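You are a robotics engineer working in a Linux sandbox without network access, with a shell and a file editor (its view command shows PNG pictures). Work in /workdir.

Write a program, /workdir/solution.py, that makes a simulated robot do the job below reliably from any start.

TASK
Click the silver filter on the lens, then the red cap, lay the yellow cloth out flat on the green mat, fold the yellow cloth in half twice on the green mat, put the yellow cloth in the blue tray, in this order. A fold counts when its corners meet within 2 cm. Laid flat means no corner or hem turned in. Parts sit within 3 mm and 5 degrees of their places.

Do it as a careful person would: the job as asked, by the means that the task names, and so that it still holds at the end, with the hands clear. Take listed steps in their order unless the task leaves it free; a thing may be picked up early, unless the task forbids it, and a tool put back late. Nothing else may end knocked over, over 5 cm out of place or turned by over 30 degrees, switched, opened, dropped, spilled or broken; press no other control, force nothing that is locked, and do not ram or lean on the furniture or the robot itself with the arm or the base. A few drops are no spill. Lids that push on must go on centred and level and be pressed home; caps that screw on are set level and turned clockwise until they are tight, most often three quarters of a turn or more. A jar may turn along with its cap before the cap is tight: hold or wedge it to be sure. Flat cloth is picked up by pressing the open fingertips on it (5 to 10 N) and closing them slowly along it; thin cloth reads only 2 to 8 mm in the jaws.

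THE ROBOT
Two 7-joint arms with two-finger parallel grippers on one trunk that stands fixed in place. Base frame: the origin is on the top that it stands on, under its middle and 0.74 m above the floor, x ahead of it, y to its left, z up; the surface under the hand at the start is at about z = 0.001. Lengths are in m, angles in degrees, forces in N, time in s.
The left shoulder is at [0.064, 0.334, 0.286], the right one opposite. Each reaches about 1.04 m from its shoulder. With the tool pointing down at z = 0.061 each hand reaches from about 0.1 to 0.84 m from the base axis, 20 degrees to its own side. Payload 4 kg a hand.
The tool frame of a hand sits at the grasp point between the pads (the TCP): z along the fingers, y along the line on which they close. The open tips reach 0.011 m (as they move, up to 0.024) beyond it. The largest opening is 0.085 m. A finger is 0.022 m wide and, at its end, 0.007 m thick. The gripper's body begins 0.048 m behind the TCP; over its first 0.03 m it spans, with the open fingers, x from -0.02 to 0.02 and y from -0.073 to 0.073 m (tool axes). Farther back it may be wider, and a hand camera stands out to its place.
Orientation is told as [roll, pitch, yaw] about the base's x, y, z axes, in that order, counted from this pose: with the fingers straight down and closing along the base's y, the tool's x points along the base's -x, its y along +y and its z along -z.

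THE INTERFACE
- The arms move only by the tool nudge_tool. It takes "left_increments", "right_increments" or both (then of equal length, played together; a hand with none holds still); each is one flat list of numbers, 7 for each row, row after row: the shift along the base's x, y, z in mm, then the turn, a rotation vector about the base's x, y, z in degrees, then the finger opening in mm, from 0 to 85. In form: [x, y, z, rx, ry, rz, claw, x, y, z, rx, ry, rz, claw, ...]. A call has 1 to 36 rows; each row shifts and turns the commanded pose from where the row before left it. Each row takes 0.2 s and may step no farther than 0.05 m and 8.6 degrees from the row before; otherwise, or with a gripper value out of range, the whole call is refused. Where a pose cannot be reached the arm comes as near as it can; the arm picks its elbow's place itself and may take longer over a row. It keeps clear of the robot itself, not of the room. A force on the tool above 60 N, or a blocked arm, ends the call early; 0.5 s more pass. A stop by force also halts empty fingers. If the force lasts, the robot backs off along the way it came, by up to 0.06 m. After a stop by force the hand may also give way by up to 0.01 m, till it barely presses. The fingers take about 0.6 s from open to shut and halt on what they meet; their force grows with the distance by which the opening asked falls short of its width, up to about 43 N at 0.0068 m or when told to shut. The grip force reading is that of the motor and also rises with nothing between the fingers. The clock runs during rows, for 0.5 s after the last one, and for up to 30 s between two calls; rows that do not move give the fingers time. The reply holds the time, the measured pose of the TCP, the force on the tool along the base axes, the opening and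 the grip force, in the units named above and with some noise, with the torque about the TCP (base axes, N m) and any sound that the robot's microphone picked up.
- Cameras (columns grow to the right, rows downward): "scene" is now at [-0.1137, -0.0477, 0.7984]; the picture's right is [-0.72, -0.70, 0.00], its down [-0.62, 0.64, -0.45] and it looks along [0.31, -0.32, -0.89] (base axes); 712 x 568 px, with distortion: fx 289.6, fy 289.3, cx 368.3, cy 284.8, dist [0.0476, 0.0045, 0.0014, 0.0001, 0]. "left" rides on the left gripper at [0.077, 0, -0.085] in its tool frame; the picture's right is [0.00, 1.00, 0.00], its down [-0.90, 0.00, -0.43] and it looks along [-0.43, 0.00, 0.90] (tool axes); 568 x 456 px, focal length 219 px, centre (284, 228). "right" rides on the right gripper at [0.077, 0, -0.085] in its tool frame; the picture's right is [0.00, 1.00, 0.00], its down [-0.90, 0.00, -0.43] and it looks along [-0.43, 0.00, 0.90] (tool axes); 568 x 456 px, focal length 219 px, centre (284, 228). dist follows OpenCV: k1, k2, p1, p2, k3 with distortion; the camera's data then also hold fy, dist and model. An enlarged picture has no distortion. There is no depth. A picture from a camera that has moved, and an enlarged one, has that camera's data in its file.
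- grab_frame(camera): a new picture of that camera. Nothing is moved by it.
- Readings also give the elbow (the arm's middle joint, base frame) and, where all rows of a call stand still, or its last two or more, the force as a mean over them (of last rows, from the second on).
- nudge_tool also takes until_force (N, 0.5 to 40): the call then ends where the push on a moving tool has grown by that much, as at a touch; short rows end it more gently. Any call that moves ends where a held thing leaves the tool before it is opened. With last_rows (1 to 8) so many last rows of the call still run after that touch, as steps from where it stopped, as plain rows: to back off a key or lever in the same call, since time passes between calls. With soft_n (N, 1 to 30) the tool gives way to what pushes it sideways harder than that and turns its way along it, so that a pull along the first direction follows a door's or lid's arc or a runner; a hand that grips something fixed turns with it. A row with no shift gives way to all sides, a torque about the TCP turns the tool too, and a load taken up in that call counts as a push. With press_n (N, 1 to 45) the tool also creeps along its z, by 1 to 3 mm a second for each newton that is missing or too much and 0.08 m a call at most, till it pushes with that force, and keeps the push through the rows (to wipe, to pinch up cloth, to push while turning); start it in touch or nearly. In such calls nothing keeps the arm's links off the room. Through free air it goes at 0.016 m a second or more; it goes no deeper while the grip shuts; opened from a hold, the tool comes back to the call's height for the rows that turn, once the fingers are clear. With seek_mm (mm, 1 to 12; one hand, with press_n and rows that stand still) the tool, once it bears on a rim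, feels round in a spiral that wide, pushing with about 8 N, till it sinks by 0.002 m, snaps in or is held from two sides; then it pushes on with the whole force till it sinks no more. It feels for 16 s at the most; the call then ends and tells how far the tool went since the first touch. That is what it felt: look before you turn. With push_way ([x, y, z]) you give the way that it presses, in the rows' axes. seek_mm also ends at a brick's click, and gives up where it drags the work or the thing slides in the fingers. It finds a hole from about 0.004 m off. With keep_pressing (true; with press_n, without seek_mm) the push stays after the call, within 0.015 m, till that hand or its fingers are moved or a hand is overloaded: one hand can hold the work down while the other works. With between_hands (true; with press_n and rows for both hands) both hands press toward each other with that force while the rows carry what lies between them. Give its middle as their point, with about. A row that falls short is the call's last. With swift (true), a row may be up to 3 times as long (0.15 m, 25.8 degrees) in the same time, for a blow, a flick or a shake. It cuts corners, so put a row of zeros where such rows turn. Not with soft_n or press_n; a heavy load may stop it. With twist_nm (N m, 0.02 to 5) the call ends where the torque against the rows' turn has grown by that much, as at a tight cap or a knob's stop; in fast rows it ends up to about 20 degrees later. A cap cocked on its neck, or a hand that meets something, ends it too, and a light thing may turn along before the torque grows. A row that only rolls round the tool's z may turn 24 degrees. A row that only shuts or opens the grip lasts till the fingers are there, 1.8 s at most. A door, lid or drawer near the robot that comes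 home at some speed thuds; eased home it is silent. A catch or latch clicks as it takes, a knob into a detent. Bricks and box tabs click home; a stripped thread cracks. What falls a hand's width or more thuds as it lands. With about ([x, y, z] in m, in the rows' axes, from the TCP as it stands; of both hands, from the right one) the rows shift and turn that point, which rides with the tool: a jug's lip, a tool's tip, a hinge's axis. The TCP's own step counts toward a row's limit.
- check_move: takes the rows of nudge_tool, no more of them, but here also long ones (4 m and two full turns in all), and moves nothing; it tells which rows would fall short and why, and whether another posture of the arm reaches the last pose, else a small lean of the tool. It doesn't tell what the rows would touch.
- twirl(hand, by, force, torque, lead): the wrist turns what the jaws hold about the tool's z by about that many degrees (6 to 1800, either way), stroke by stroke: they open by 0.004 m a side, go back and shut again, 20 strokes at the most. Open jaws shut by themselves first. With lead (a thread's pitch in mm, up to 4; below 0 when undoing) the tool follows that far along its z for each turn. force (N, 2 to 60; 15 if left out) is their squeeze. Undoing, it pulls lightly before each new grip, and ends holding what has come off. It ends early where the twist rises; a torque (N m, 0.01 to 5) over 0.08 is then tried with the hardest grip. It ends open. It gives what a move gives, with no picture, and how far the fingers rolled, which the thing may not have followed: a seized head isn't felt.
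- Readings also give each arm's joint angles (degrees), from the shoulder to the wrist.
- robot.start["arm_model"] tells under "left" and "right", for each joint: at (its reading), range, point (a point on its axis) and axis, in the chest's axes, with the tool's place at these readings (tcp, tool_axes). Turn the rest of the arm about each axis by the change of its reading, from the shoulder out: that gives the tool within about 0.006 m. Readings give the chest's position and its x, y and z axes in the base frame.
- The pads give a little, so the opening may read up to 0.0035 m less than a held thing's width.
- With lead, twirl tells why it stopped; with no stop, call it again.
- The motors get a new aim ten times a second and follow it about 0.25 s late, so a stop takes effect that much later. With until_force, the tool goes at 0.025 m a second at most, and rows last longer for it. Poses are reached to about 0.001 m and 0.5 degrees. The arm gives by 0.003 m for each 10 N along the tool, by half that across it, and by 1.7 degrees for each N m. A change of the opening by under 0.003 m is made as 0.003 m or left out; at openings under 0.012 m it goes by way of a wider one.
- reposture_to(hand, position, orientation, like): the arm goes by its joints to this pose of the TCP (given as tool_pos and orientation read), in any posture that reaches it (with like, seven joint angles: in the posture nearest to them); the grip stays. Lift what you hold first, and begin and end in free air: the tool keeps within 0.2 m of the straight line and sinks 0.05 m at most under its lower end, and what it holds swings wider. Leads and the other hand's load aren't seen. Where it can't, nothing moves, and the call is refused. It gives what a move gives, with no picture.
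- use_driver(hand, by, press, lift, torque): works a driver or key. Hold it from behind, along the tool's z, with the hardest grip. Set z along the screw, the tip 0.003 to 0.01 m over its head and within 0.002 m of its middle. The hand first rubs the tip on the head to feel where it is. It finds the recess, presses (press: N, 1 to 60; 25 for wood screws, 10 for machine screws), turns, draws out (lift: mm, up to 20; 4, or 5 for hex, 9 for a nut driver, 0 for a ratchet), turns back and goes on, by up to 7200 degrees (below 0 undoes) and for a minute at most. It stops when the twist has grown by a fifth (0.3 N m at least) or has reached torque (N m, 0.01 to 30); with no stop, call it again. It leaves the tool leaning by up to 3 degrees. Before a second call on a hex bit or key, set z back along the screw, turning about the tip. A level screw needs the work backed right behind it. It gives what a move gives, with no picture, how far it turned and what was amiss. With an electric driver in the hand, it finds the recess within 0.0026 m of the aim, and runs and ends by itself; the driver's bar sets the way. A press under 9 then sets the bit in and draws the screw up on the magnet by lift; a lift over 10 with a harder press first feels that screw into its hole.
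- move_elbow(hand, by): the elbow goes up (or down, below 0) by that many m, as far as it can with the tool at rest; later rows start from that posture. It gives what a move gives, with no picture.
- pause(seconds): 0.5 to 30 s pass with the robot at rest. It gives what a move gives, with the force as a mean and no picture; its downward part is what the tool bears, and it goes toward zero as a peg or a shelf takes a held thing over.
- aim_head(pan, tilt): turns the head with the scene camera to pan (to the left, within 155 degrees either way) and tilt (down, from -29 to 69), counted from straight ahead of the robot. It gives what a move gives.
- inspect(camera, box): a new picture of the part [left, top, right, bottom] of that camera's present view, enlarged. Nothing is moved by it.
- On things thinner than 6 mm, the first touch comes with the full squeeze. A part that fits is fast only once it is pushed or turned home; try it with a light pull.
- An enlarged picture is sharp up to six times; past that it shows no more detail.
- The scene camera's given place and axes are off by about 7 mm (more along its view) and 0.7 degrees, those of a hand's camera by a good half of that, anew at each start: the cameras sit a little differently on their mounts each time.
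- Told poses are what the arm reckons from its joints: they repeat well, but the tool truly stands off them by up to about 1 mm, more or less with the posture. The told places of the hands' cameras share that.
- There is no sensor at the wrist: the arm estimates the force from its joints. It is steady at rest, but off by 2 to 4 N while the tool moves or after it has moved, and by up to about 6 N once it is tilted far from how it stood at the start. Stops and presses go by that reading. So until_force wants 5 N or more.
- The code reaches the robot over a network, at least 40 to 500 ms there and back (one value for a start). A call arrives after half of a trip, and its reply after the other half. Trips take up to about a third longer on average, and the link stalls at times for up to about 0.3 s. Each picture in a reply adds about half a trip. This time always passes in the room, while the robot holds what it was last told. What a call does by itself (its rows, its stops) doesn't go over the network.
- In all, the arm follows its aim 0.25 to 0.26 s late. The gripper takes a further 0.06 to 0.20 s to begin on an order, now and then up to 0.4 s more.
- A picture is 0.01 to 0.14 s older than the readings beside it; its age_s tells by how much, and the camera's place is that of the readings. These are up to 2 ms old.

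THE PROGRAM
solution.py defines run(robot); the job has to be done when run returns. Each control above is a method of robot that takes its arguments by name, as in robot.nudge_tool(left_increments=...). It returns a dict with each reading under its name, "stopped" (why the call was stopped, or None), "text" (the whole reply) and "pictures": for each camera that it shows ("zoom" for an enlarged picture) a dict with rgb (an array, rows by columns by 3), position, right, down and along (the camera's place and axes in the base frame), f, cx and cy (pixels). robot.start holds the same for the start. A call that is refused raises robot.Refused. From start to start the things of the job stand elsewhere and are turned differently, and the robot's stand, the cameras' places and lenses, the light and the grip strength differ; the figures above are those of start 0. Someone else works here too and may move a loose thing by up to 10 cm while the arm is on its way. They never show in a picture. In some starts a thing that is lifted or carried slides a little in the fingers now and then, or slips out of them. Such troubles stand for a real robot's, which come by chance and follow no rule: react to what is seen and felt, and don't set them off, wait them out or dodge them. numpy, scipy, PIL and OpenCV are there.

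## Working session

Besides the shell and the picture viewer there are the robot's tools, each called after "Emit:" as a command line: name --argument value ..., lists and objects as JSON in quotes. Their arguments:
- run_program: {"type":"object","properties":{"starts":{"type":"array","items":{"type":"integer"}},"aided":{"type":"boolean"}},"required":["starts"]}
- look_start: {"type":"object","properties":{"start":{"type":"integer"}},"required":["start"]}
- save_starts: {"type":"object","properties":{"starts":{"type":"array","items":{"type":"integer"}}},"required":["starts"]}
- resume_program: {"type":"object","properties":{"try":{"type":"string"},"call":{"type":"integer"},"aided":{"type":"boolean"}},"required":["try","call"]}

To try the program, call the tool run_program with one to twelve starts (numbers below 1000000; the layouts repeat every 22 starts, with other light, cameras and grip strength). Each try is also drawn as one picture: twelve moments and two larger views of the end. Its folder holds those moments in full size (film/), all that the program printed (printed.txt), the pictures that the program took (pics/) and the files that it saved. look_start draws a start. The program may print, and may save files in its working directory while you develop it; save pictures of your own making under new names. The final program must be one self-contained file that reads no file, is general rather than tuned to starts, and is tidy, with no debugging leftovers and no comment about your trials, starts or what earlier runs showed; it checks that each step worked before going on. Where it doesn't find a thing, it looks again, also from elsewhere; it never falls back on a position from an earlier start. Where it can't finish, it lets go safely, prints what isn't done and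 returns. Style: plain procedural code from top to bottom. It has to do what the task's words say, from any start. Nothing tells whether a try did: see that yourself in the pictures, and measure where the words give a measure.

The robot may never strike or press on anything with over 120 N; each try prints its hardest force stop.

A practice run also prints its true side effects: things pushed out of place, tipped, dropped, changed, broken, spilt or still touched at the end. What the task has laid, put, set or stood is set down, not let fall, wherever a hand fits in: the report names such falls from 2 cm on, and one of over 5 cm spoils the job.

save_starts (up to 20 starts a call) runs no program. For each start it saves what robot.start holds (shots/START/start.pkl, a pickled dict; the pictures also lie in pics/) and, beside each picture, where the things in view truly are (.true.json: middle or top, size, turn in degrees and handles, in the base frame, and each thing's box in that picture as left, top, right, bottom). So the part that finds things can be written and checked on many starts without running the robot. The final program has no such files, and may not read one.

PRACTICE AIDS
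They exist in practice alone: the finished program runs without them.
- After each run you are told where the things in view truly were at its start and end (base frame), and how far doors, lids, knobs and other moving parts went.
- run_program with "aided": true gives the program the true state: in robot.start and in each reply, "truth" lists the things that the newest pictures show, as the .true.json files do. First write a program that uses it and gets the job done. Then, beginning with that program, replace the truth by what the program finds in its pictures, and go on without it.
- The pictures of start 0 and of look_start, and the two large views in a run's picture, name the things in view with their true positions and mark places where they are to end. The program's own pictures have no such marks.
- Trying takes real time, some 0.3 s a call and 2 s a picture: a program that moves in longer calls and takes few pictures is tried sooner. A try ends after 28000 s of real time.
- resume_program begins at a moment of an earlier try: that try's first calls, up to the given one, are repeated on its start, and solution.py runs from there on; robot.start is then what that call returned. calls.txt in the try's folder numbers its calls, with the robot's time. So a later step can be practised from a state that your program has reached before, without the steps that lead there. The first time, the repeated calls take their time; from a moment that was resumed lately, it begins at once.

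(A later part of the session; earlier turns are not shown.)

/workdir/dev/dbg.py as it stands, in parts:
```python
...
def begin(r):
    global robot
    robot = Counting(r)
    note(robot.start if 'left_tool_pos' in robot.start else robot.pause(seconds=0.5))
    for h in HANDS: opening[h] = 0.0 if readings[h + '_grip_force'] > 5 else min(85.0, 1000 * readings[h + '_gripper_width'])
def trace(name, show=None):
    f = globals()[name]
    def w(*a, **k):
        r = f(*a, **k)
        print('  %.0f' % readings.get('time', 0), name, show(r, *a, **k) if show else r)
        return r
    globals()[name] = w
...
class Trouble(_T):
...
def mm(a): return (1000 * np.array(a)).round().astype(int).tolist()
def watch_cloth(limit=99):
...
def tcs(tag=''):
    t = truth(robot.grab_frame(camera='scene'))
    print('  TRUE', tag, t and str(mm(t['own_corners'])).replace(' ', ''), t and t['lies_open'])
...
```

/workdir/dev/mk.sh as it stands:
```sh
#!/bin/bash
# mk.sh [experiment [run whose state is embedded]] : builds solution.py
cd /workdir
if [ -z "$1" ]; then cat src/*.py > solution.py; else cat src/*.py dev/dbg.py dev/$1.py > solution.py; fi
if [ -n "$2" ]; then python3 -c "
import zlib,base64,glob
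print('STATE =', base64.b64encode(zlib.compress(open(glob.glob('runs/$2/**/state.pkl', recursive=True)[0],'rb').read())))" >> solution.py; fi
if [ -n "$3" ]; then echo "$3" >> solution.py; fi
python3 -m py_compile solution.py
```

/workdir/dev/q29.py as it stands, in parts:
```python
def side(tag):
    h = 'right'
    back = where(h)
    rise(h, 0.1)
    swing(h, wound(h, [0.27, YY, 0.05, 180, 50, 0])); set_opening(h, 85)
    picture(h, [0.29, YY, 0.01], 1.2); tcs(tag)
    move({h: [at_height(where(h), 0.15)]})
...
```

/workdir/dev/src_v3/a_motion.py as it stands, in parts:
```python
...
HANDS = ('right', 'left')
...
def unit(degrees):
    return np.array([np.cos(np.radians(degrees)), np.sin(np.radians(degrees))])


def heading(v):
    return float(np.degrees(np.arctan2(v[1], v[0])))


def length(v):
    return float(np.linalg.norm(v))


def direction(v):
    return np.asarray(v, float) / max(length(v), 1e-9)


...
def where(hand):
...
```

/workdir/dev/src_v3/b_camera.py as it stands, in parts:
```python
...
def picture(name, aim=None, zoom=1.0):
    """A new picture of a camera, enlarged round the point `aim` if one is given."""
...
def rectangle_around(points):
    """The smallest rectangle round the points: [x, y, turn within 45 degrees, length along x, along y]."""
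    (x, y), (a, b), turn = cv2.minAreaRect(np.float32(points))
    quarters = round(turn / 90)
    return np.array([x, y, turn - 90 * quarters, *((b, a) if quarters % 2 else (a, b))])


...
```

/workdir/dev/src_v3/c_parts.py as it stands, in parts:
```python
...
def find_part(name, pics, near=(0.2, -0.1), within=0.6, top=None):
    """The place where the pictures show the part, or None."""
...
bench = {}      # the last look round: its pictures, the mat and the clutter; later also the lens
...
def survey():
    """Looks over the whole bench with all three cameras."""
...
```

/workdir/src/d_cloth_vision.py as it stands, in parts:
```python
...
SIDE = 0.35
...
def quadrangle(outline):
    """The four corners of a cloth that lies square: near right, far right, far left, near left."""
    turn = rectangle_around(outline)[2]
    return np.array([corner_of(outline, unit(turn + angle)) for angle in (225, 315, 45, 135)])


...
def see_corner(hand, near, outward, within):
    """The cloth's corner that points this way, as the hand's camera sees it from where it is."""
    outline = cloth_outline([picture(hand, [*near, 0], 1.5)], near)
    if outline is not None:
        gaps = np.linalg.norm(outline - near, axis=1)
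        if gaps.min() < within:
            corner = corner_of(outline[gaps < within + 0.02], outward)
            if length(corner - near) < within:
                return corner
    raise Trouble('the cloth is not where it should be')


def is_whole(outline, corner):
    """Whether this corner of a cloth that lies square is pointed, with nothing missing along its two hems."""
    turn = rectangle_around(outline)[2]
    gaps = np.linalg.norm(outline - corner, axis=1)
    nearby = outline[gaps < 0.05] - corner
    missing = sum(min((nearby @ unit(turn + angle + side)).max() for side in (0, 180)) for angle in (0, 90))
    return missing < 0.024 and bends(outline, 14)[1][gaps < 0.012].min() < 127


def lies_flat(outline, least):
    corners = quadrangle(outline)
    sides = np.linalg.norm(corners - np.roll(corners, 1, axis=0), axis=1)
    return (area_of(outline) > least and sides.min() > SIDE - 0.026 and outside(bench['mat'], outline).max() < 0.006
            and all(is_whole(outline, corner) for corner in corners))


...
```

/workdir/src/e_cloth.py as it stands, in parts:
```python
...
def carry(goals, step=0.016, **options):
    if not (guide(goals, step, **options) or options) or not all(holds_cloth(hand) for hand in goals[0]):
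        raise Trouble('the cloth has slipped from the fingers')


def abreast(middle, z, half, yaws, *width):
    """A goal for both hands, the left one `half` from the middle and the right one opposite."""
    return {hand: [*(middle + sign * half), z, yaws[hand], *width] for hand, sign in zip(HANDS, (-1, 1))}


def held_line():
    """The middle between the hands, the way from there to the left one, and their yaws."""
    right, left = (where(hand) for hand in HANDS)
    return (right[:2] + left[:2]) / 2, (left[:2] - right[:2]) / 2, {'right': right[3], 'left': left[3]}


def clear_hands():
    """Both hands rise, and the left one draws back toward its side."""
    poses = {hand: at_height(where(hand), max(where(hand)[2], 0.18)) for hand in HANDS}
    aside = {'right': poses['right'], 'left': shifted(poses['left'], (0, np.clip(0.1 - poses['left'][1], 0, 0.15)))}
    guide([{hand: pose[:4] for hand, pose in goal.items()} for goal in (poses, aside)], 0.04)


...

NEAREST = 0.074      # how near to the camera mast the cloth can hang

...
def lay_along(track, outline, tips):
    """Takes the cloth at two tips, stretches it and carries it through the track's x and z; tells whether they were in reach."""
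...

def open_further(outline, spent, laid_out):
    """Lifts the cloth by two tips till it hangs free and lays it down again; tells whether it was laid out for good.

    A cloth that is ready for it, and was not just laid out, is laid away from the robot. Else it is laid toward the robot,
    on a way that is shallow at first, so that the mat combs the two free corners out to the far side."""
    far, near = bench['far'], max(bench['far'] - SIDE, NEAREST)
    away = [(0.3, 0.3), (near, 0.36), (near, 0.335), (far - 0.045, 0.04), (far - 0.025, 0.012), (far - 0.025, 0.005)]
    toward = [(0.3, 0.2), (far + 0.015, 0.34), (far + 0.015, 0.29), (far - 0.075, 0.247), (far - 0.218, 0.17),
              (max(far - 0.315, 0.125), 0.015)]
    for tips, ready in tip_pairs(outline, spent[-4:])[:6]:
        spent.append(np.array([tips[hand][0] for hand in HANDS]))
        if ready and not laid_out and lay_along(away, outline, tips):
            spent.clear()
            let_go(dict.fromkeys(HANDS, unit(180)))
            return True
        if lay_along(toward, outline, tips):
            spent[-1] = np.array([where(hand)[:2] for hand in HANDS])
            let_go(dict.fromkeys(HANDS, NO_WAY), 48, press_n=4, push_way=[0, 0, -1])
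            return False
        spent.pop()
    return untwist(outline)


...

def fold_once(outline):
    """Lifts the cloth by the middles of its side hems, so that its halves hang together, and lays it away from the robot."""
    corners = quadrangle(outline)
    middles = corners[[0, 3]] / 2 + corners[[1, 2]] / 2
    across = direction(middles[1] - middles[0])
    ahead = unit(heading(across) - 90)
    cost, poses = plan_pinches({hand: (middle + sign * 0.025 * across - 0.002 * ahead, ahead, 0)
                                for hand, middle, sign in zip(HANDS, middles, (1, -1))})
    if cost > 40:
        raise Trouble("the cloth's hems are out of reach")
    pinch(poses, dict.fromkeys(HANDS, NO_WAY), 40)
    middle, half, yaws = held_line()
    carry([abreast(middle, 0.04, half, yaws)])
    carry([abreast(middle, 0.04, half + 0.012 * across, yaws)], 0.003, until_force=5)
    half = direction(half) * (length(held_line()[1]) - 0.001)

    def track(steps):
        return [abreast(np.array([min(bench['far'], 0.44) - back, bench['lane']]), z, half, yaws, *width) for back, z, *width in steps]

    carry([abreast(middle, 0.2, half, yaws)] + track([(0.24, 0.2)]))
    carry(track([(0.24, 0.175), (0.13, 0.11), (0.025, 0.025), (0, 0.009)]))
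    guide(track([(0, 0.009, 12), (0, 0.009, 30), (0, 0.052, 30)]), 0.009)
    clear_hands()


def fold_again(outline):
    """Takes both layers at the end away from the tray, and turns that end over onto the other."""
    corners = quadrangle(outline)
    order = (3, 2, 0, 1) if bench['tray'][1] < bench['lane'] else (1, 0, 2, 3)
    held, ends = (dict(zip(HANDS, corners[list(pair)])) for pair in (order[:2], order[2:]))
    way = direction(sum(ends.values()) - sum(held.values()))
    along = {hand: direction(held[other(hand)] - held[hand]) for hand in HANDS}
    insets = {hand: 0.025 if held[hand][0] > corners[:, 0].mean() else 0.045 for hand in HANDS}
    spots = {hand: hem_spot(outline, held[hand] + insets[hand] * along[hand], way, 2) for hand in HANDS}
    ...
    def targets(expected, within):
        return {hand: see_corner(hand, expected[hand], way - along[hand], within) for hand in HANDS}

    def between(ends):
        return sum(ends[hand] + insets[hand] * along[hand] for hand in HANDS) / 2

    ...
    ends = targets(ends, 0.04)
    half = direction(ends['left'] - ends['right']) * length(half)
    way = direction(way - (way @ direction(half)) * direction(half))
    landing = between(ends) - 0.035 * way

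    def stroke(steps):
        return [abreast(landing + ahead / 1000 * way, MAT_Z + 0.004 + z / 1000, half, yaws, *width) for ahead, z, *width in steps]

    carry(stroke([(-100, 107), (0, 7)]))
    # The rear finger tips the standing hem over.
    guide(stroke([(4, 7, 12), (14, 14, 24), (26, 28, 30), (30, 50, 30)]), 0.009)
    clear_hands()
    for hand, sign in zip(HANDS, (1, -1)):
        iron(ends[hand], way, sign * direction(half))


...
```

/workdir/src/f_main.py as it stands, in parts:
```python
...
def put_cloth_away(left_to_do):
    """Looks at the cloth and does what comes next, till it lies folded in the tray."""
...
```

View /workdir/my/m.png

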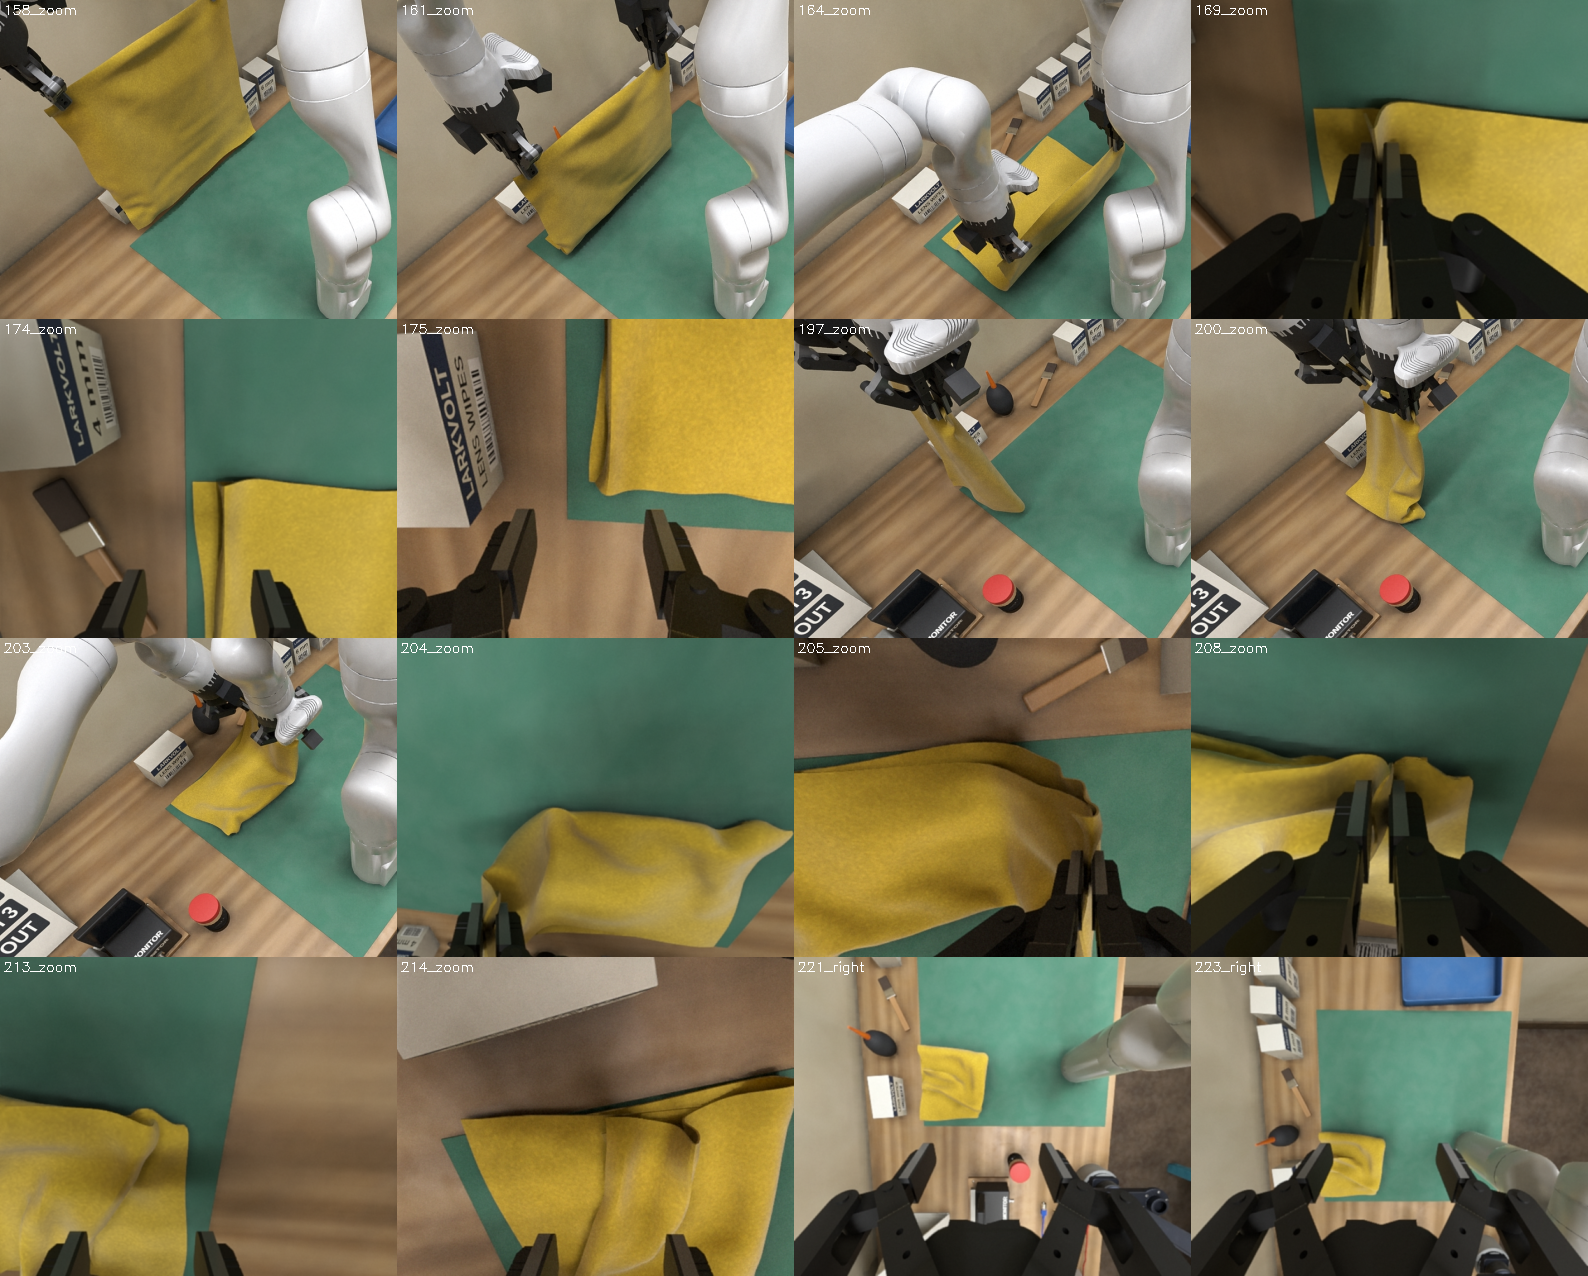

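```bash
cd /workdir; cat dev/fs.py; python3 dev/fs.py 104 2; python3 dev/fs.py 105 2
```

```text
import sys,glob,re,ast,numpy as np
# per fold: corners relative to the right hand's landing place: (ahead, aside, z)
for R in sorted(glob.glob('/workdir/runs/%s_*'%sys.argv[1]),key=lambda r:int(r.split('start')[1])):
    L=[l.strip() for l in open(R+'/log.txt')]
    for i,l in enumerate(L):
        if not l.startswith('HANDS'): continue
        hr,hl,er,el,way=map(np.array,ast.literal_eval(l.split()[1])); way=way/1000
        second=abs(way[1])>0.7
        if second!=(sys.argv[2]=='2'): continue
        h,e=(hr,er) if hr[0]<hl[0] or not second else (hl,el)
        side=np.array([-way[1],way[0]]); side*=np.sign(side@(hr+hl-2*h))
        st=[]
        for m in L[i-1:]:
            q=re.match(r'TRUE (\w+) (\[\S+)',m) or re.search(r'(see_cloth).*,(\[\[.*\]\])\)\)',m)
            if q: st.append((q[1],np.array(ast.literal_eval(q[2]))))
            if 'see_cloth' in m: break
        ref=st[0][1]; order=np.argsort(ref[:,2])
        o=ref[order[0],:2] if second else e
        print(R.split('start')[1].ljust(2),'hand %d seen %d,%d'%((h-o)@way,(e-o)@way,(e-o)@side),end=' ')
        for n,C in st:
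            idx=range(4) if second else [k for k in range(4) if np.linalg.norm(ref[k,:2]-e)<120]
            print('|',n[0],' '.join('%d,%d,%d'%((C[k,:2]-o)@way,(C[k,:2]-o)@side,C[k,2]) for k in idx),end=' ')
        print()
0  hand -17 seen 19,-92 | d 44,-100,4 0,0,3 -93,58,6 -14,-93,37 | s 47,-102,3 1,0,3 -88,57,5 12,-88,5 
2  hand -55 seen -18,0 | d 11,1,5 0,0,3 -53,13,26 -54,15,9 | s 17,-5,5 5,-4,3 -33,10,18 -29,17,6 
4  hand -19 seen 18,-79 | d 0,0,3 9,-93,3 -19,-71,10 -100,72,13 | s 5,0,3 26,-93,3 2,-75,13 -77,82,9 
6  hand -41 seen -4,0 | d 0,0,3 29,-1,7 -39,4,9 -40,4,31 | s 9,-1,3 29,-1,5 -12,14,6 -11,15,22 
11 hand -63 seen -26,8 | d 0,0,3 14,10,5 -63,9,12 -61,12,41 | s 14,-2,3 28,8,4 -35,9,8 -34,9,26 
1  hand -17 seen 17,10 | l 2,2,26 0,0,3 -37,7,14 -39,7,24 | r 5,-2,18 1,-1,3 0,3,29 9,-2,24 | s 8,-4,11 3,-1,3 0,-2,19 14,-2,14 
4  hand -21 seen 14,11 | l 8,-2,13 0,0,10 -51,19,19 -31,9,30 | r 9,-3,11 0,0,9 -4,10,30 -5,12,25 | s 9,-3,11 0,0,9 -5,4,18 0,5,19 
7  hand -31 seen 5,-22 | l -1,-26,12 0,0,9 -24,10,31 -58,6,13 | r 0,-28,9 0,0,8 0,-7,11 -8,-7,32 | s 0,-29,5 1,1,7 1,-17,8 -7,-15,17 
9  hand -25 seen 10,-1 | l 8,-3,5 0,0,4 -52,7,19 -24,-1,41 | r 8,-5,6 0,0,3 0,-3,18 4,-4,16 | s 7,-6,5 -1,-1,3 -5,-6,14 3,-6,13 
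14 hand -34 seen 2,0 | l -20,-18,16 0,0,8 -148,132,60 -36,16,15 | r -21,-18,18 0,0,7 -152,132,56 -9,13,21 | s -16,-21,14 3,0,5 -122,136,45 24,10,12 
19 hand -58 seen -21,-29 | l 0,0,9 -27,-34,14 -70,-22,20 -52,-23,27 | r 0,0,9 -27,-34,15 -34,-20,23 -38,-24,6 | s 0,0,9 -27,-37,11 -27,-26,9 -38,-24,6 
21 hand -18 seen 15,5 | l 7,-3,16 -6,1,39 -39,4,13 0,0,9 | r 15,-5,4 19,-2,4 7,1,26 5,0,3 | s 17,-4,3 18,-4,5 22,0,15 6,0,3 
```

```bash
cd /workdir; cat dev/q32.py | cut -c1-220; cat dev/load.py; cat dev/t10.py; df -h /workdir | tail -1
```

```text
import builtins
def print(*a, **k):
    with open('log.txt', 'a') as f: builtins.print(*a, **k, file=f)
def fold1_mid(outline):
    corners = quadrangle(outline)
    middles = {hand: corners[list(pair)].mean(axis=0) for hand, pair in zip(HANDS, ((0, 1), (3, 2)))}
    across = direction(middles['left'] - middles['right'])
    inwards = dict(zip(HANDS, (across, -across)))
    way = unit(heading(across) - 90)
    spots = {hand: (middles[hand] + 0.025 * inwards[hand] - 0.002 * way, way) for hand in HANDS}
    pinch(plan_pinches(spots)[1], dict.fromkeys(HANDS, NO_WAY), 40)
    end = np.array([min(bench['far'], 0.44), bench['lane']]); way = unit(0)
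    middle, half, yaws = held_line()
    carry([abreast(middle, 0.04, half, yaws)])
    carry([abreast(middle, 0.04, half + 0.012 * across, yaws)], 0.003, until_force=5)
    half = direction(half) * (length(held_line()[1]) - 0.001)
    carry([abreast(middle, 0.2, half, yaws), abreast(end - 0.24 * way, 0.2, half, yaws)])
    carry([abreast(end - back * way, z, half, yaws) for back, z in ((0.24, 0.175), (0.13, 0.11), (0.025, 0.025), (0, 0.009))])
    guide([abreast(end + ahead / 1000 * way, z / 1000 + 0.002, half, yaws, width) for ahead, z, width in ((0, 7, 12), (0, 7, 30), (0, 50, 30))], 0.009)
    clear_hands()
def fold1_v2(outline):
    times = 1
    corners = quadrangle(outline)
    held, ends = (dict(zip(HANDS, corners[list(pair)])) for pair in ((1, 2), (0, 3)))
    way = direction(sum(ends.values()) - sum(held.values()))
    along = {hand: direction(held[other(hand)] - held[hand]) for hand in HANDS}
    inset = 0.05
    spots = {hand: hem_spot(outline, held[hand] + inset * along[hand], way, times) for hand in HANDS}
    cost, poses = plan_pinches(spots, 0, [{hand: [*(spots[hand][0] + 0.15 * way), 0.012, 0] for hand in HANDS}])
    pinch(poses, dict.fromkeys(HANDS, way), bite(times) + 8, times)
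    def targets(expected, within):
        return {hand: see_corner(hand, expected[hand], way - along[hand], within) for hand in HANDS}
    middle, half, yaws = held_line()
    back = np.clip(min(bench['far'] + 0.014, 0.465) - middle[0], 0, 0.15)
    carry([abreast(middle - back * way, 0.23 + 0.005 * times, half, yaws)], 0.02)
    ends = targets({hand: held[hand] + (0.205 - back) * way for hand in HANDS}, 0.06)
    carry([abreast(sum(ends.values()) / 2 - 0.175 * way, 0.13, half, yaws)], 0.02)
    ends = targets(ends, 0.04)
    middle, half = sum(ends.values()) / 2 + [0, -0.004], direction(ends['left'] - ends['right']) * length(half)
    landing, hem, stack = -24 - 4 * times, 6 * times, MAT_Z + 0.002 * times
    def stroke(half, steps):
        return [abreast(middle + ahead / 1000 * way, stack + z / 1000, half, yaws, *width) for ahead, z, *width in steps]
    carry(stroke(half, [(landing - 100, 107), (landing, 7)]))
    guide(stroke(half, [(landing + 4, 6, 12), (landing + 12, 6, 24), (hem + 6, 5, 24), (hem + 11, 1, 24), (hem + 11, 30, 24)]), 0.009)
    corners = half + (inset - 0.013) * direction(half)
    guide(stroke(corners, [(-33, 40, 24), (-33, 40, 6), (-33, 6, 6), (-8, 5, 6), (-3, 1, 6), (-3, 30, 6)]), 0.009)
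    clear_hands()
def fold(outline, times):
    if times == 1:
        mid = int(bench['lens'][0] * 100) % 2
        print('  {%s}' % ('mid' if mid else 'v2'))
        return (fold1_mid if mid else fold1_v2)(outline)
    right, left = quadrangle(outline)[[3, 2]]
    across, inset = direction(left - right), 0.022
    inward = unit(heading(across) - 90)
    spots = {'right': hem_spot(outline, right + inset * across, inward, times), 'left': hem_spot(outline, left - inset * across, inward, times)}
    width = length(left - right)
    hang = SIDE - bite(times) / 1000 + 0.005
    cost, poses = plan_pinches(spots, 0)
    pinch(poses, dict.fromkeys(HANDS, inward), bite(times) + 8, times)
    tcs('pinched')
    middle, half, yaws = held_line()
    end = (right + left) / 2
    carry([abreast(middle + 0.03 * inward, 0.06, half, yaws), abreast(middle + 0.08 * inward, hang - 0.04, half, yaws), abreast(middle + 0.08 * inward, hang + 0.03, half, yaws), abreast(end, hang + 0.03, half, yaws)])
    tcs('hanging'); scene_zoom([*end, 0.15], 2.5)
    carry([abreast(end + ahead * inward, z, half, yaws) for ahead, z in ((0, hang + 0.005), (0.085, hang - 0.06), (0.215, hang - 0.175))])
    tcs('laid')
    ends = {hand: see_corner(hand, corner + 0.04 * inward, sign * across - inward, 0.05) for hand, sign, corner in zip(HANDS, (-1, 1), (right, left))}
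    across = direction(ends['left'] - ends['right'])
    yaws = {hand: yaws[hand] + heading(across) - heading(half) for hand in HANDS}
    inward, half = unit(heading(across) - 90), across * length(half)
    landing = ends['right'] + inset * across + half + (bite(times) / 1000 - 0.003) * inward
    carry([abreast(landing + back * inward, MAT_Z + 0.002 * times + z, half, yaws) for back, z in ((0.09, 0.11), (0.015, 0.025), (0, 0.008), (0, 0.004))])
    tcs('down'); print('  HANDS', str([mm(where(h)[:2]) for h in HANDS] + [mm(ends[h]) for h in HANDS] + [mm(-inward)]).replace(' ', ''), hs())
    let_go(dict.fromkeys(HANDS, inward), bite(times) + 14, press_n=5, push_way=[0, 0, -1])
    clear_hands()
def lies_folded(outline, times): return abs(area_of(outline) * 2 ** times - 1) < 0.2
def into_tray(outline):
    tray = see_tray()[0]
    hand = 'right' if tray[1] < bench['lane'] else 'left'
    tip, *beside = quadrangle(outline)[[3, 2, 0]]
    inward = direction(sum(direction(corner - tip) for corner in beside))
    place = tip + 0.024 * inward
    plans = []
    for quarter in range(4):
        diagonal = unit(tray[2] + 45 + 90 * quarter)
        turn = wrapped(heading(diagonal) - heading(-inward))
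        goals = [{hand: [*(tray[:2] + ahead * diagonal), z, turn]} for ahead, z in ((-0.15, 0.28), (-0.15, 0.255), (-0.085, 0.2), (0.08, 0.04), (0.098, 0.012))]
        cost, poses = plan_pinches({hand: (place, unit(heading(inward) + 90))}, 0, goals[1::3])
        plans.append((cost + (turn / 90) ** 2, poses, goals))
    cost, poses, goals = min(plans, key=lambda plan: plan[0])
    pinch(poses, {hand: NO_WAY}, 85)
    yaw = where(hand)[3]
    lift = [{hand: [*(place + ahead * inward), z, 0]} for ahead, z in ((0.01, 0.04), (0.15, 0.22), (0.15, 0.28))]
    carry([{hand: [*goal[hand][:3], yaw + goal[hand][3]]} for goal in lift + goals[:1]], 0.02)
    scene_zoom([*tray[:2], 0.15], 3)
    carry([{hand: [*goal[hand][:3], yaw + goal[hand][3]]} for goal in goals[1:]], 0.016)
    x, y, _, yaw = where(hand)[:4]
    steps = [(3, 0), (3, 12), (3, 30), (50, 30), (50, 6), (50, 6), (50, 6), (5, 6), (60, 6)]
    guide([{hand: [x, y, TRAY_FLOOR_Z + z / 1000, yaw, width]} for z, width in steps], 0.009)
def run(r):
    begin(r); watch_cloth(LIMIT)
    _l = lies_in_tray
    def l(): print('  1 lies_in_tray', _l()); return True
    globals()['lies_in_tray'] = l
    try:
        survey(); bench['lens'] = find_part('lens', bench['pics'])
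        put_cloth_away([])
    except KeyError: print('LIMIT')
    tcs('end')
import json, glob, cv2, numpy as np, os
def pic(path):
    d = json.load(open(path[:-4] + '.json'))
    d = {k: np.array(v) if isinstance(v, list) else v for k, v in d.items()}
    d['rgb'] = cv2.imread(path)[:, :, ::-1].copy()
    return d
def pics(run, pat='*'):
    return [(os.path.basename(p), pic(p)) for p in sorted(glob.glob(f'/workdir/{run}/pics/{pat}.png'))]
def load(*names):
    g = {}
    exec(''.join(open('/workdir/src/' + n).read() for n in (names or sorted(os.listdir('/workdir/src')))), g)
    return g
def sheet(ims, cols, path='/workdir/my/m.png', rgb=True):
    H = max(i.shape[0] for i in ims); W = max(i.shape[1] for i in ims)
    ims = [np.pad(i if i.ndim == 3 else np.dstack([i] * 3), ((0, H - i.shape[0] + 2), (0, W - i.shape[1] + 2), (0, 0))) for i in ims]
    while len(ims) % cols: ims.append(ims[0] * 0)
    o = np.vstack([np.hstack(ims[i:i + cols]) for i in range(0, len(ims), cols)])
    cv2.imwrite(path, o[:, :, ::-1] if rgb else o)
import sys; sys.path.insert(0,'/workdir/dev')
from load import *
import pickle
g=load(); globals().update(g)
# twice-folded top views on the mat, and in the tray
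ims=[]
for run in sorted(glob.glob('runs/%s_*'%sys.argv[1]),key=lambda r:int(r.split('start')[1])):
    st=glob.glob(f'{run}/**/state.pkl',recursive=True)
    if not st: continue
    b,m=pickle.load(open(st[0],'rb')); mounts.update(m); bench.update(b)
    P=[dict(p,name=n[4:-4]) for n,p in pics(run) if n[4:-4] in ('right','left') and not n.startswith('000')]
    P=[p for p in P if p['position'][2]>0.3]
    got=None
    for i,(a,c) in enumerate(zip(P,P[1:])):
        if abs(a['position'][1]-b['lane']-0.125)<0.02 and abs(c['position'][1]-b['lane']+0.095)<0.02 and abs(a['position'][0]-0.3)<0.02:
            O=cloth_outline([a,c],(0.3,b['lane']))
            if O is not None and 0.23<area_of(O)<0.3 and outside(b['mat'],O).max()<0.03:
                got=i; pts,v=top_view([a,c],O.mean(0),0.125,0.008); break
    if got is None: continue
    v=v.astype(np.uint8)[::-1].copy(); cv2.putText(v,run[14:],(3,14),0,0.45,(255,255,255)); ims.append(v)
    T=[p for p in P[got+2:] if abs(p['position'][1]-b['tray'][1]-0.075)<0.03]
    if len(T)>1: ims.append(top_view([T[1]],b['tray'][:2],0.125,0.008)[1].astype(np.uint8)[::-1])
    else: ims.append(v*0)
s=float(sys.argv[3]) if len(sys.argv)>3 else 1
sheet([cv2.resize(i,None,fx=s,fy=s,interpolation=cv2.INTER_AREA) for i in ims],int(sys.argv[2]))
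/dev/vda        252G  5.7G   76G   7% /
```

```bash
cd /workdir; cp -r src dev/src_v4; python3 - <<'EOF'
import re
p='src/e_cloth.py'; s=open(p).read()
a=s.index('def fold_once(outline):'); b=s.index('def fold_again(outline):')
s=s[:a]+'''def fold_once(outline):
    """Lifts the cloth by its far hem, lays the free half down with its hem at the far side, and the held half back over it."""
    x, lane = bench['far'] - 0.005, bench['lane']
    right, left = quadrangle(outline)[1:3]
    tips = {hand: (corner, unit(heading(left - right) + bend), 90, True) for hand, corner, bend in zip(HANDS, (right, left), (45, 135))}
    track = combing(x) + [(x - 0.225, 0.135)]
    if not lay_along(track, outline, tips):
        raise Trouble("the cloth's corners are out of reach")
    _, half, yaws = held_line()
    for tries_left in reversed(range(3)):
        ends = {hand: see_corner(hand, np.array([x - 0.01, lane + sign * SIDE / 2]), np.array([1, sign]), 0.07)
                for hand, sign in zip(HANDS, (-1, 1))}
        hem = ends['left'][0] - ends['right'][0]
        if all(whole for _, whole in ends.values()) and length(hem) > SIDE - 0.008 and abs(hem[0]) < 0.04 or not tries_left:
            break
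        carry([abreast(np.array([along, lane]), z, half, yaws) for along, z in [(x - 0.1, 0.3)] + track[1:]])

    # The lower layer is left to peep out where the next fold is taken up, or the fingers would miss it.
    way = unit(heading(hem) - 90)
    landing = ends['right'][0] + hem / 2 - 0.024 * way + [0, 0.003 * np.sign(bench['tray'][1] - lane)]
    half, yaws = direction(hem) * length(half), {hand: yaw + heading(hem) - heading(half) for hand, yaw in yaws.items()}

    def stroke(steps):
        return [abreast(landing + ahead / 1000 * way, z / 1000, half, yaws, *width) for ahead, z, *width in steps]

    carry(stroke([(-75, 100), (-15, 30), (0, 16), (0, RELEASE)]))
    let_go(dict.fromkeys(HANDS, -way), lift=0.025)
    half += 0.01 * direction(half)
    guide(stroke([(12, 35, 6)] * 3 + [(12, 16, 6), (12, 3, 6), (12, 3, 6), (12, 40, 6)]), 0.006)
    clear_hands()


'''+s[b:]
s=s.replace('''def open_further(outline, spent, laid_out):''','''def combing(x):
    """The start of a track on which the cloth comes to hang free at x, and the mat combs its free hem out to the far side."""
    return [(0.3, 0.2), (x, 0.34), (x, 0.29), (x - 0.09, 0.247), (x - 0.233, 0.17)]


def open_further(outline, spent, laid_out):''')
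s=s.replace('''    toward = [(0.3, 0.2), (far + 0.015, 0.34), (far + 0.015, 0.29), (far - 0.075, 0.247), (far - 0.218, 0.17),
              (max(far - 0.315, 0.125), 0.015)]
''','''    toward = combing(far + 0.015) + [(max(far - 0.315, 0.125), 0.015)]
''')
s=s.replace('''        spent.append(np.array([tips[hand][0] for hand in HANDS]))
''','''        if not spent and not ready:      # In a heap, a corner's hems lie on other layers.
            tips = {hand: (*tip[:3], False) for hand, tip in tips.items()}
        spent.append(np.array([tips[hand][0] for hand in HANDS]))
''')
s=s.replace('''            spent.clear()
''','''            spent[:] = [np.zeros((2, 2))]
''')
s=s.replace('''        return {hand: see_corner(hand, expected[hand], way - along[hand], within) for hand in HANDS}''','''        return {hand: see_corner(hand, expected[hand], way - along[hand], within)[0] for hand in HANDS}''')
s=s.replace('''    ends = targets(ends, 0.04)
    half = direction(ends['left'] - ends['right']) * length(half)
    way = direction(way - (way @ direction(half)) * direction(half))
    landing = between(ends) - 0.035 * way
''','''    ends = targets(ends, 0.04)
    half = direction(ends['left'] - ends['right']) * length(half)
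    carry([abreast(between(ends) - back * way, z, half, yaws) for back, z in ((0.135, 0.113), (0.07, 0.052))])
    ends = targets(ends, 0.025)
    half = direction(ends['left'] - ends['right']) * length(half)
    way = direction(way - (way @ direction(half)) * direction(half))
    landing = between(ends) - 0.029 * way
''')
s=s.replace("    carry(stroke([(-100, 107), (0, 7)]))\n","    carry(stroke([(0, 7)]))\n")
s=s.replace("NEAREST = 0.074 ","RELEASE = 8\nNEAREST = 0.074 ")
open(p,'w').write(s)
p='src/d_cloth_vision.py'; s=open(p).read()
s=s.replace('''    """The cloth's corner that points this way, as the hand's camera sees it from where it is."""''','''    """The cloth's corner that points this way, as the hand's camera sees it from where it is, and whether it is whole."""''')
s=s.replace('''                return corner
    raise''','''                return corner, is_whole(outline, corner, heading(outward) - 45)
    raise''')
s=s.replace('''def is_whole(outline, corner):
    """Whether this corner of a cloth that lies square is pointed, with nothing missing along its two hems."""
    turn = rectangle_around(outline)[2]
''','''def is_whole(outline, corner, turn):
    """Whether this corner is pointed, with nothing missing along its two hems; `turn` is the heading of either."""
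''')
s=s.replace("all(is_whole(outline, corner) for corner in corners)","all(is_whole(outline, corner, rectangle_around(outline)[2]) for corner in corners)")
open(p,'w').write(s)
EOF
cat > dev/q35.py <<'EOF'
import builtins, sys
def print(*a, **k):
    with open('log.txt', 'a') as f: builtins.print(*a, **k, file=f)
def caller(n=2): return sys._getframe(n).f_code.co_name
_guide = guide
def guide(goals, *a, **k):
    f = sys._getframe(1); n = f.f_code.co_name; L = f.f_locals
    if n == 'fold_again':
        tcs('landed')
        print('  HANDS', str([mm(where(h)[:2]) for h in HANDS] + [mm(L['ends'][h]) for h in HANDS] + [mm(L['way'])]).replace(' ', ''))
    if n == 'fold_once':
        tcs('released'); [picture(h, [*L['ends'][h][0], 0], 2) for h in HANDS]
    if n == 'into_tray': tcs('down')
    r = _guide(goals, *a, **k)
    if n == 'fold_again': tcs('released')
    return r
_let_go = let_go
def let_go(inw, *a, **k):
    f = sys._getframe(2); L = f.f_locals
    if f.f_code.co_name == 'fold_once':
        tcs('landed')
        print('  HANDS', str([mm(where(h)[:2]) for h in HANDS] + [mm(L['ends'][h][0]) for h in HANDS] + [mm(L['way'])]).replace(' ', ''))
    _let_go(inw, *a, **k)
def run(r):
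    global RELEASE
    begin(r); watch_cloth(LIMIT)
    trace('see_corner', lambda r, *a: str((mm(r[0]), bool(r[1]))).replace(' ', ''))
    _l = lies_in_tray
    def l(): print('  1 lies_in_tray', _l()); return True
    globals()['lies_in_tray'] = l
    try:
        survey(); bench['lens'] = find_part('lens', bench['pics'])
        RELEASE = (8, 16)[int(bench['lens'][0] * 1000) % 2]; print('  {%d}' % RELEASE)
        put_cloth_away([])
    except KeyError: print('LIMIT')
    tcs('end')
EOF
dev/mk.sh; cat dev/m1.py | head -30; cat dev/mock.py | head -60
```

```text
import sys; sys.path.insert(0,'/workdir/dev')
from mock import *
S=setup(sys.argv[1]); S.scene_zoom=lambda *a:0; S.see_corner=lambda h,n,*a:n; l=S.bench['lane']; f=S.bench['far']; print(l,f,S.bench['mat'],S.bench['lens'])
S.see_tray=lambda:(S.bench['tray'],0)
S.fold_once(box(f-0.352,f,l-0.176,l+0.176)); print()
f=min(f,0.445)
S.fold_again(box(f-0.17,f+0.006,l-0.176,l+0.176)); print()
S.into_tray(box(f-0.17,f+0.006,l-0.04,l+0.136) if l<-0.2 else box(f-0.17,f+0.006,l-0.136,l+0.04))
# kinematic stand-in for quick checks of motion code
import numpy as np, pickle, sys
from scipy.spatial.transform import Rotation as R
class Mock:
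    class Refused(Exception): pass
    def __init__(s, S):
        s.S = S; s.t = 0; s.p = {}; s.R = {}; s.w = dict(left=85., right=85.); s.q = {}
        for h in S.HANDS: s.put(h, S.PARKED[h])
        s.start = s.reply()
    def put(s, h, pose):
        A = s.S.tool_axes(pose); s.R[h] = A; s.p[h] = pose[:3] - 0.024 * A[:, 2]; s.q[h] = s.S.elbow_up_joints(h, pose)
    def reply(s):
        r = dict(time=round(s.t, 1), stopped=None, text='', pictures={})
        for h in s.p:
            r[h + '_tool_pos'] = list(s.p[h]); r[h + '_orientation'] = list(R.from_matrix(s.R[h] @ s.S.DOWN).as_euler('xyz', True))
            r[h + '_gripper_width'] = max(s.w[h] / 1000, 0.004); r[h + '_grip_force'] = 0; r[h + '_force'] = [0, 0, 0]
            r[h + '_joint angles'] = s.q[h]; s.S.readings.update(r); pose = s.S.where(h)
            s.q[h] = s.S.elbow_up_joints(h, pose); r[h + '_joint angles'] = s.q[h]; r[h + '_elbow'] = s.S.arm_points(h, pose)[1]
        return r
    def nudge_tool(s, **k):
        for h in s.p:
            rows = np.reshape(k.get(h + '_increments', []), (-1, 7))
            for row in rows:
                assert np.linalg.norm(row[:3]) <= 50 and np.linalg.norm(row[3:6]) <= 8.6 and 0 <= row[6] <= 85, row
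                s.p[h] = s.p[h] + row[:3] / 1000; s.R[h] = R.from_rotvec(row[3:6], degrees=True).as_matrix() @ s.R[h]; s.w[h] = row[6]
            s.t += 0.1 * len(rows)
        r = s.reply(); S = s.S
        print('   mock', [np.round(S.where(h) * [1000, 1000, 1000, 1, 1, 1]).astype(int).tolist() + [int(s.w[h])] for h in S.HANDS], 'strain %.1f' % np.sum(S.strains({h: S.where(h) for h in S.HANDS}, S.surroundings()) ** 2))
        return r
    def reposture_to(s, hand, position, orientation, like):
        s.p[hand] = np.array(position); s.R[hand] = R.from_euler('xyz', orientation, degrees=True).as_matrix() @ s.S.DOWN; s.q[hand] = like
        return s.reply()
    def move_elbow(s, **k): return s.reply()
    def pause(s, **k): return s.reply()
    def grab_frame(s, **k): return s.reply()
def setup(run):
    sys.path.insert(0, '/workdir'); import solution as S
    b, m = pickle.load(open('/workdir/runs/%s/state.pkl' % run, 'rb')); S.bench.update(b, pics=[])
    S.robot = Mock(S); S.note(S.robot.start); S.opening.update(left=85, right=85); S.cloth_has_moved = lambda: False; S.picture = lambda *a: None; S.print = print
    return S
def box(x0, x1, y0, y1):
    P = np.array([[x0, y0], [x1, y0], [x1, y1], [x0, y1], [x0, y0]])
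    return np.vstack([np.linspace(a, b, int(1000 * np.linalg.norm(b - a)), endpoint=False) for a, b in zip(P, P[1:])])
```

```bash
cd /workdir; sed -i 's/S.see_corner=lambda h,n,\*a:n;/S.see_corner=lambda h,n,*a:(n,True);/; s/^f=min(f,0.445)/f=f-0.015/' dev/m1.py; python3 dev/m1.py 105_start3 2>&1 | cut -c1-130 | head -40; echo; python3 dev/m1.py 105_start21 2>&1 | cut -c1-130 | head -32; dev/mk.sh q35 "" "LIMIT=8"
```

```text
-0.36522052733868515 0.4683334967186743 [ 0.22867256 -0.43015514  0.04665921  0.51932187  0.53986922] [ 0.22588398 -0.05901292]
   mock [[436, -513, 72, 90, 0, 0, 48], [436, -217, 72, 90, 0, 0, 48]] strain 0.0
   mock [[458, -513, 3, 90, -1, 0, 44], [458, -217, 3, 90, -1, 0, 44]] strain 0.4
   mock [[436, -513, 5, 90, -3, 0, 0], [436, -217, 5, 90, -3, 0, 0]] strain 0.0
   mock [[436, -513, 80, 90, 0, 0, 0], [436, -217, 80, 90, 0, 0, 0]] strain 0.0
   mock [[418, -511, 269, 90, 0, 0, 0], [418, -219, 268, 90, 2, -3, 0]] strain 0.0
   mock [[238, -511, 135, 90, 0, 0, 0], [238, -219, 135, 90, 0, 0, 0]] strain 0.0
   mock [[429, -514, 8, 90, 0, 0, 0], [429, -222, 8, 90, 0, 0, 0]] strain 0.0
   mock [[452, -514, 6, 90, 0, 0, 46], [452, -222, 6, 90, 0, 0, 46]] strain 0.1
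   mock [[452, -514, 31, 90, 0, 0, 46], [452, -222, 31, 90, 3, 0, 46]] strain 0.0
   mock [[441, -524, 40, 90, 0, 0, 6], [441, -212, 40, 90, 0, 0, 6]] strain 0.0
   mock [[441, -524, 180, 90, 0, 0, 6], [441, -62, 180, 90, 0, 0, 6]] strain 0.0

   mock [[321, -229, 72, 360, 6, 0, 48], [434, -229, 72, 180, 0, 0, 48]] strain 1.0
   mock [[328, -205, 3, 360, 6, -2, 48], [434, -205, 3, 180, 0, -2, 48]] strain 2.1
   mock [[328, -229, 6, 360, 6, -5, 0], [434, -229, 6, 180, 0, -5, 0]] strain 2.4
   mock [[328, -204, 240, 360, 11, 0, 0], [434, -204, 240, 180, -7, -6, 0]] strain 0.1
   mock [[328, -194, 130, 360, 10, 1, 0], [434, -194, 130, 180, -9, -1, 0]] strain 0.1
   mock [[328, -299, 52, 357, 6, 1, 0], [434, -299, 52, 178, -8, -11, 0]] strain 0.2
   mock [[328, -340, 13, 351, 4, -2, 0], [434, -340, 13, 177, -7, -17, 0]] strain 0.2
   mock [[328, -370, 56, 350, 6, -7, 30], [434, -370, 56, 178, -5, -22, 30]] strain 0.2
   mock [[328, -370, 180, 347, 0, -5, 30], [434, -220, 180, 178, 0, -2, 30]] strain 0.0
   mock [[325, -310, 13, 180, -6, -21, 12], [330, 280, 330, 90, 0, 0, 30]] strain 0.0
   mock [[325, -347, -5, 180, -6, -4, 85], [330, 280, 330, 90, 0, 0, 30]] strain 0.0
   mock [[325, -353, 40, 180, -6, 0, 6], [330, 280, 330, 90, 0, 0, 30]] strain 0.0
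   mock [[295, -310, 13, 180, -6, -21, 12], [330, 280, 330, 90, 0, 0, 30]] strain 0.0
   mock [[295, -347, -5, 180, -6, -4, 85], [330, 280, 330, 90, 0, 0, 30]] strain 0.0
   mock [[295, -353, 40, 180, -6, 0, 6], [330, 280, 330, 90, 0, 0, 30]] strain 0.0
   mock [[295, -353, 100, 180, -6, 0, 6], [330, 280, 330, 90, 0, 0, 30]] strain 0.0
   mock [[417, -310, 13, 180, 3, -21, 12], [330, 280, 330, 90, 0, 0, 30]] strain 0.0
   mock [[417, -347, -5, 180, 3, -4, 85], [330, 280, 330, 90, 0, 0, 30]] strain 0.0
   mock [[417, -353, 40, 180, 3, 0, 6], [330, 280, 330, 90, 0, 0, 30]] strain 0.0
   mock [[447, -310, 13, 180, 3, -21, 12], [330, 280, 330, 90, 0, 0, 30]] strain 1.0
   mock [[447, -347, -5, 180, 3, -4, 85], [330, 280, 330, 90, 0, 0, 30]] strain 0.0
   mock [[447, -353, 40, 180, 3, 0, 6], [330, 280, 330, 90, 0, 0, 30]] strain 0.0

   mock [[447, -353, 180, 180, 3, 0, 6], [330, 280, 330, 90, 0, 0, 30]] strain 0.0
   mock [[303, -386, 72, 225, -2, -2, 48], [330, 280, 330, 90, 0, 0, 30]] strain 0.0
   mock [[300, -388, -8, 225, -2, -2, 85], [330, 280, 330, 90, 0, 0, 30]] strain 0.0
   mock [[300, -388, 5, 225, -2, -2, 0], [330, 280, 330, 90, 0, 0, 30]] strain 0.0

-0.005403887231180099 0.424 [ 0.17236821 -0.06976441  0.02182633  0.51851259  0.53872105] [ 0.22215014 -0.41351705]
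   mock [[392, -153, 72, 270, 0, 0, 48], [392, 143, 72, 90, 0, 0, 48]] strain 0.0
   mock [[414, -153, 3, 270, -1, 0, 44], [414, 143, 3, 90, -1, 0, 44]] strain 0.0
   mock [[392, -153, 5, 270, -3, 0, 0], [392, 143, 5, 90, -3, 0, 0]] strain 0.0
   mock [[392, -153, 80, 270, 0, 0, 0], [392, 143, 80, 90, 0, 0, 0]] strain 0.0
   mock [[329, -151, 247, 270, 0, 0, 0], [329, 141, 247, 90, 0, 0, 0]] strain 0.0
   mock [[194, -151, 135, 270, 0, 0, 0], [194, 141, 135, 90, 0, 0, 0]] strain 0.0
   mock [[385, -148, 8, 270, 0, 0, 0], [385, 144, 8, 90, 0, 0, 0]] strain 0.0
   mock [[408, -148, 6, 270, 0, 0, 46], [408, 144, 6, 90, 0, 0, 46]] strain 0.0
   mock [[408, -148, 31, 270, 0, 0, 46], [408, 144, 31, 90, 0, 0, 46]] strain 0.0
   mock [[397, -158, 40, 270, 0, 0, 6], [397, 154, 40, 90, 0, 0, 6]] strain 0.0
   mock [[397, -158, 180, 270, 0, 0, 6], [397, 154, 180, 90, 0, 0, 6]] strain 0.0

   mock [[405, -141, 70, 180, -12, 0, 48], [269, -141, 70, 0, 12, 0, 48]] strain 0.0
   mock [[390, -165, 3, 180, -12, 2, 48], [284, -165, 3, 0, 12, 2, 48]] strain 0.0
   mock [[390, -141, 6, 180, -12, 5, 0], [284, -141, 6, 0, 12, 5, 0]] strain 0.0
   mock [[390, -166, 240, 180, -9, 2, 0], [284, -166, 240, 0, 10, -3, 0]] strain 0.1
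   mock [[390, -176, 130, 180, -9, 1, 0], [284, -176, 130, 0, 9, -1, 0]] strain 0.1
   mock [[390, -71, 52, 180, -9, 0, 0], [284, -71, 52, 0, 9, 0, 0]] strain 0.1
   mock [[390, -30, 13, 180, -9, 0, 0], [284, -30, 13, 0, 9, 0, 0]] strain 0.1
   mock [[390, 0, 56, 180, -9, 0, 30], [284, 0, 56, 0, 9, 0, 30]] strain 0.1
   mock [[390, 0, 180, 180, -1, 1, 30], [284, 100, 180, 0, 1, -1, 30]] strain 0.0
   mock [[373, -60, 13, 180, 0, 21, 12], [330, 280, 330, 90, 0, 0, 30]] strain 0.0
   mock [[373, -24, -5, 180, 0, 4, 85], [330, 280, 330, 90, 0, 0, 30]] strain 0.0
   mock [[373, -17, 40, 180, 0, 0, 6], [330, 280, 330, 90, 0, 0, 30]] strain 0.0
   mock [[403, -60, 13, 180, 0, 21, 12], [330, 280, 330, 90, 0, 0, 30]] strain 0.0
   mock [[403, -24, -5, 180, 0, 4, 85], [330, 280, 330, 90, 0, 0, 30]] strain 0.0
   mock [[403, -17, 40, 180, 0, 0, 6], [330, 280, 330, 90, 0, 0, 30]] strain 0.0
   mock [[403, -17, 100, 180, 0, 0, 6], [330, 280, 330, 90, 0, 0, 30]] strain 0.0
   mock [[281, -60, 13, 180, 0, 21, 12], [330, 280, 330, 90, 0, 0, 30]] strain 0.0
   mock [[281, -24, -5, 180, 0, 4, 85], [330, 280, 330, 90, 0, 0, 30]] strain 0.0
   mock [[281, -17, 40, 180, 0, 0, 6], [330, 280, 330, 90, 0, 0, 30]] strain 0.0
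```

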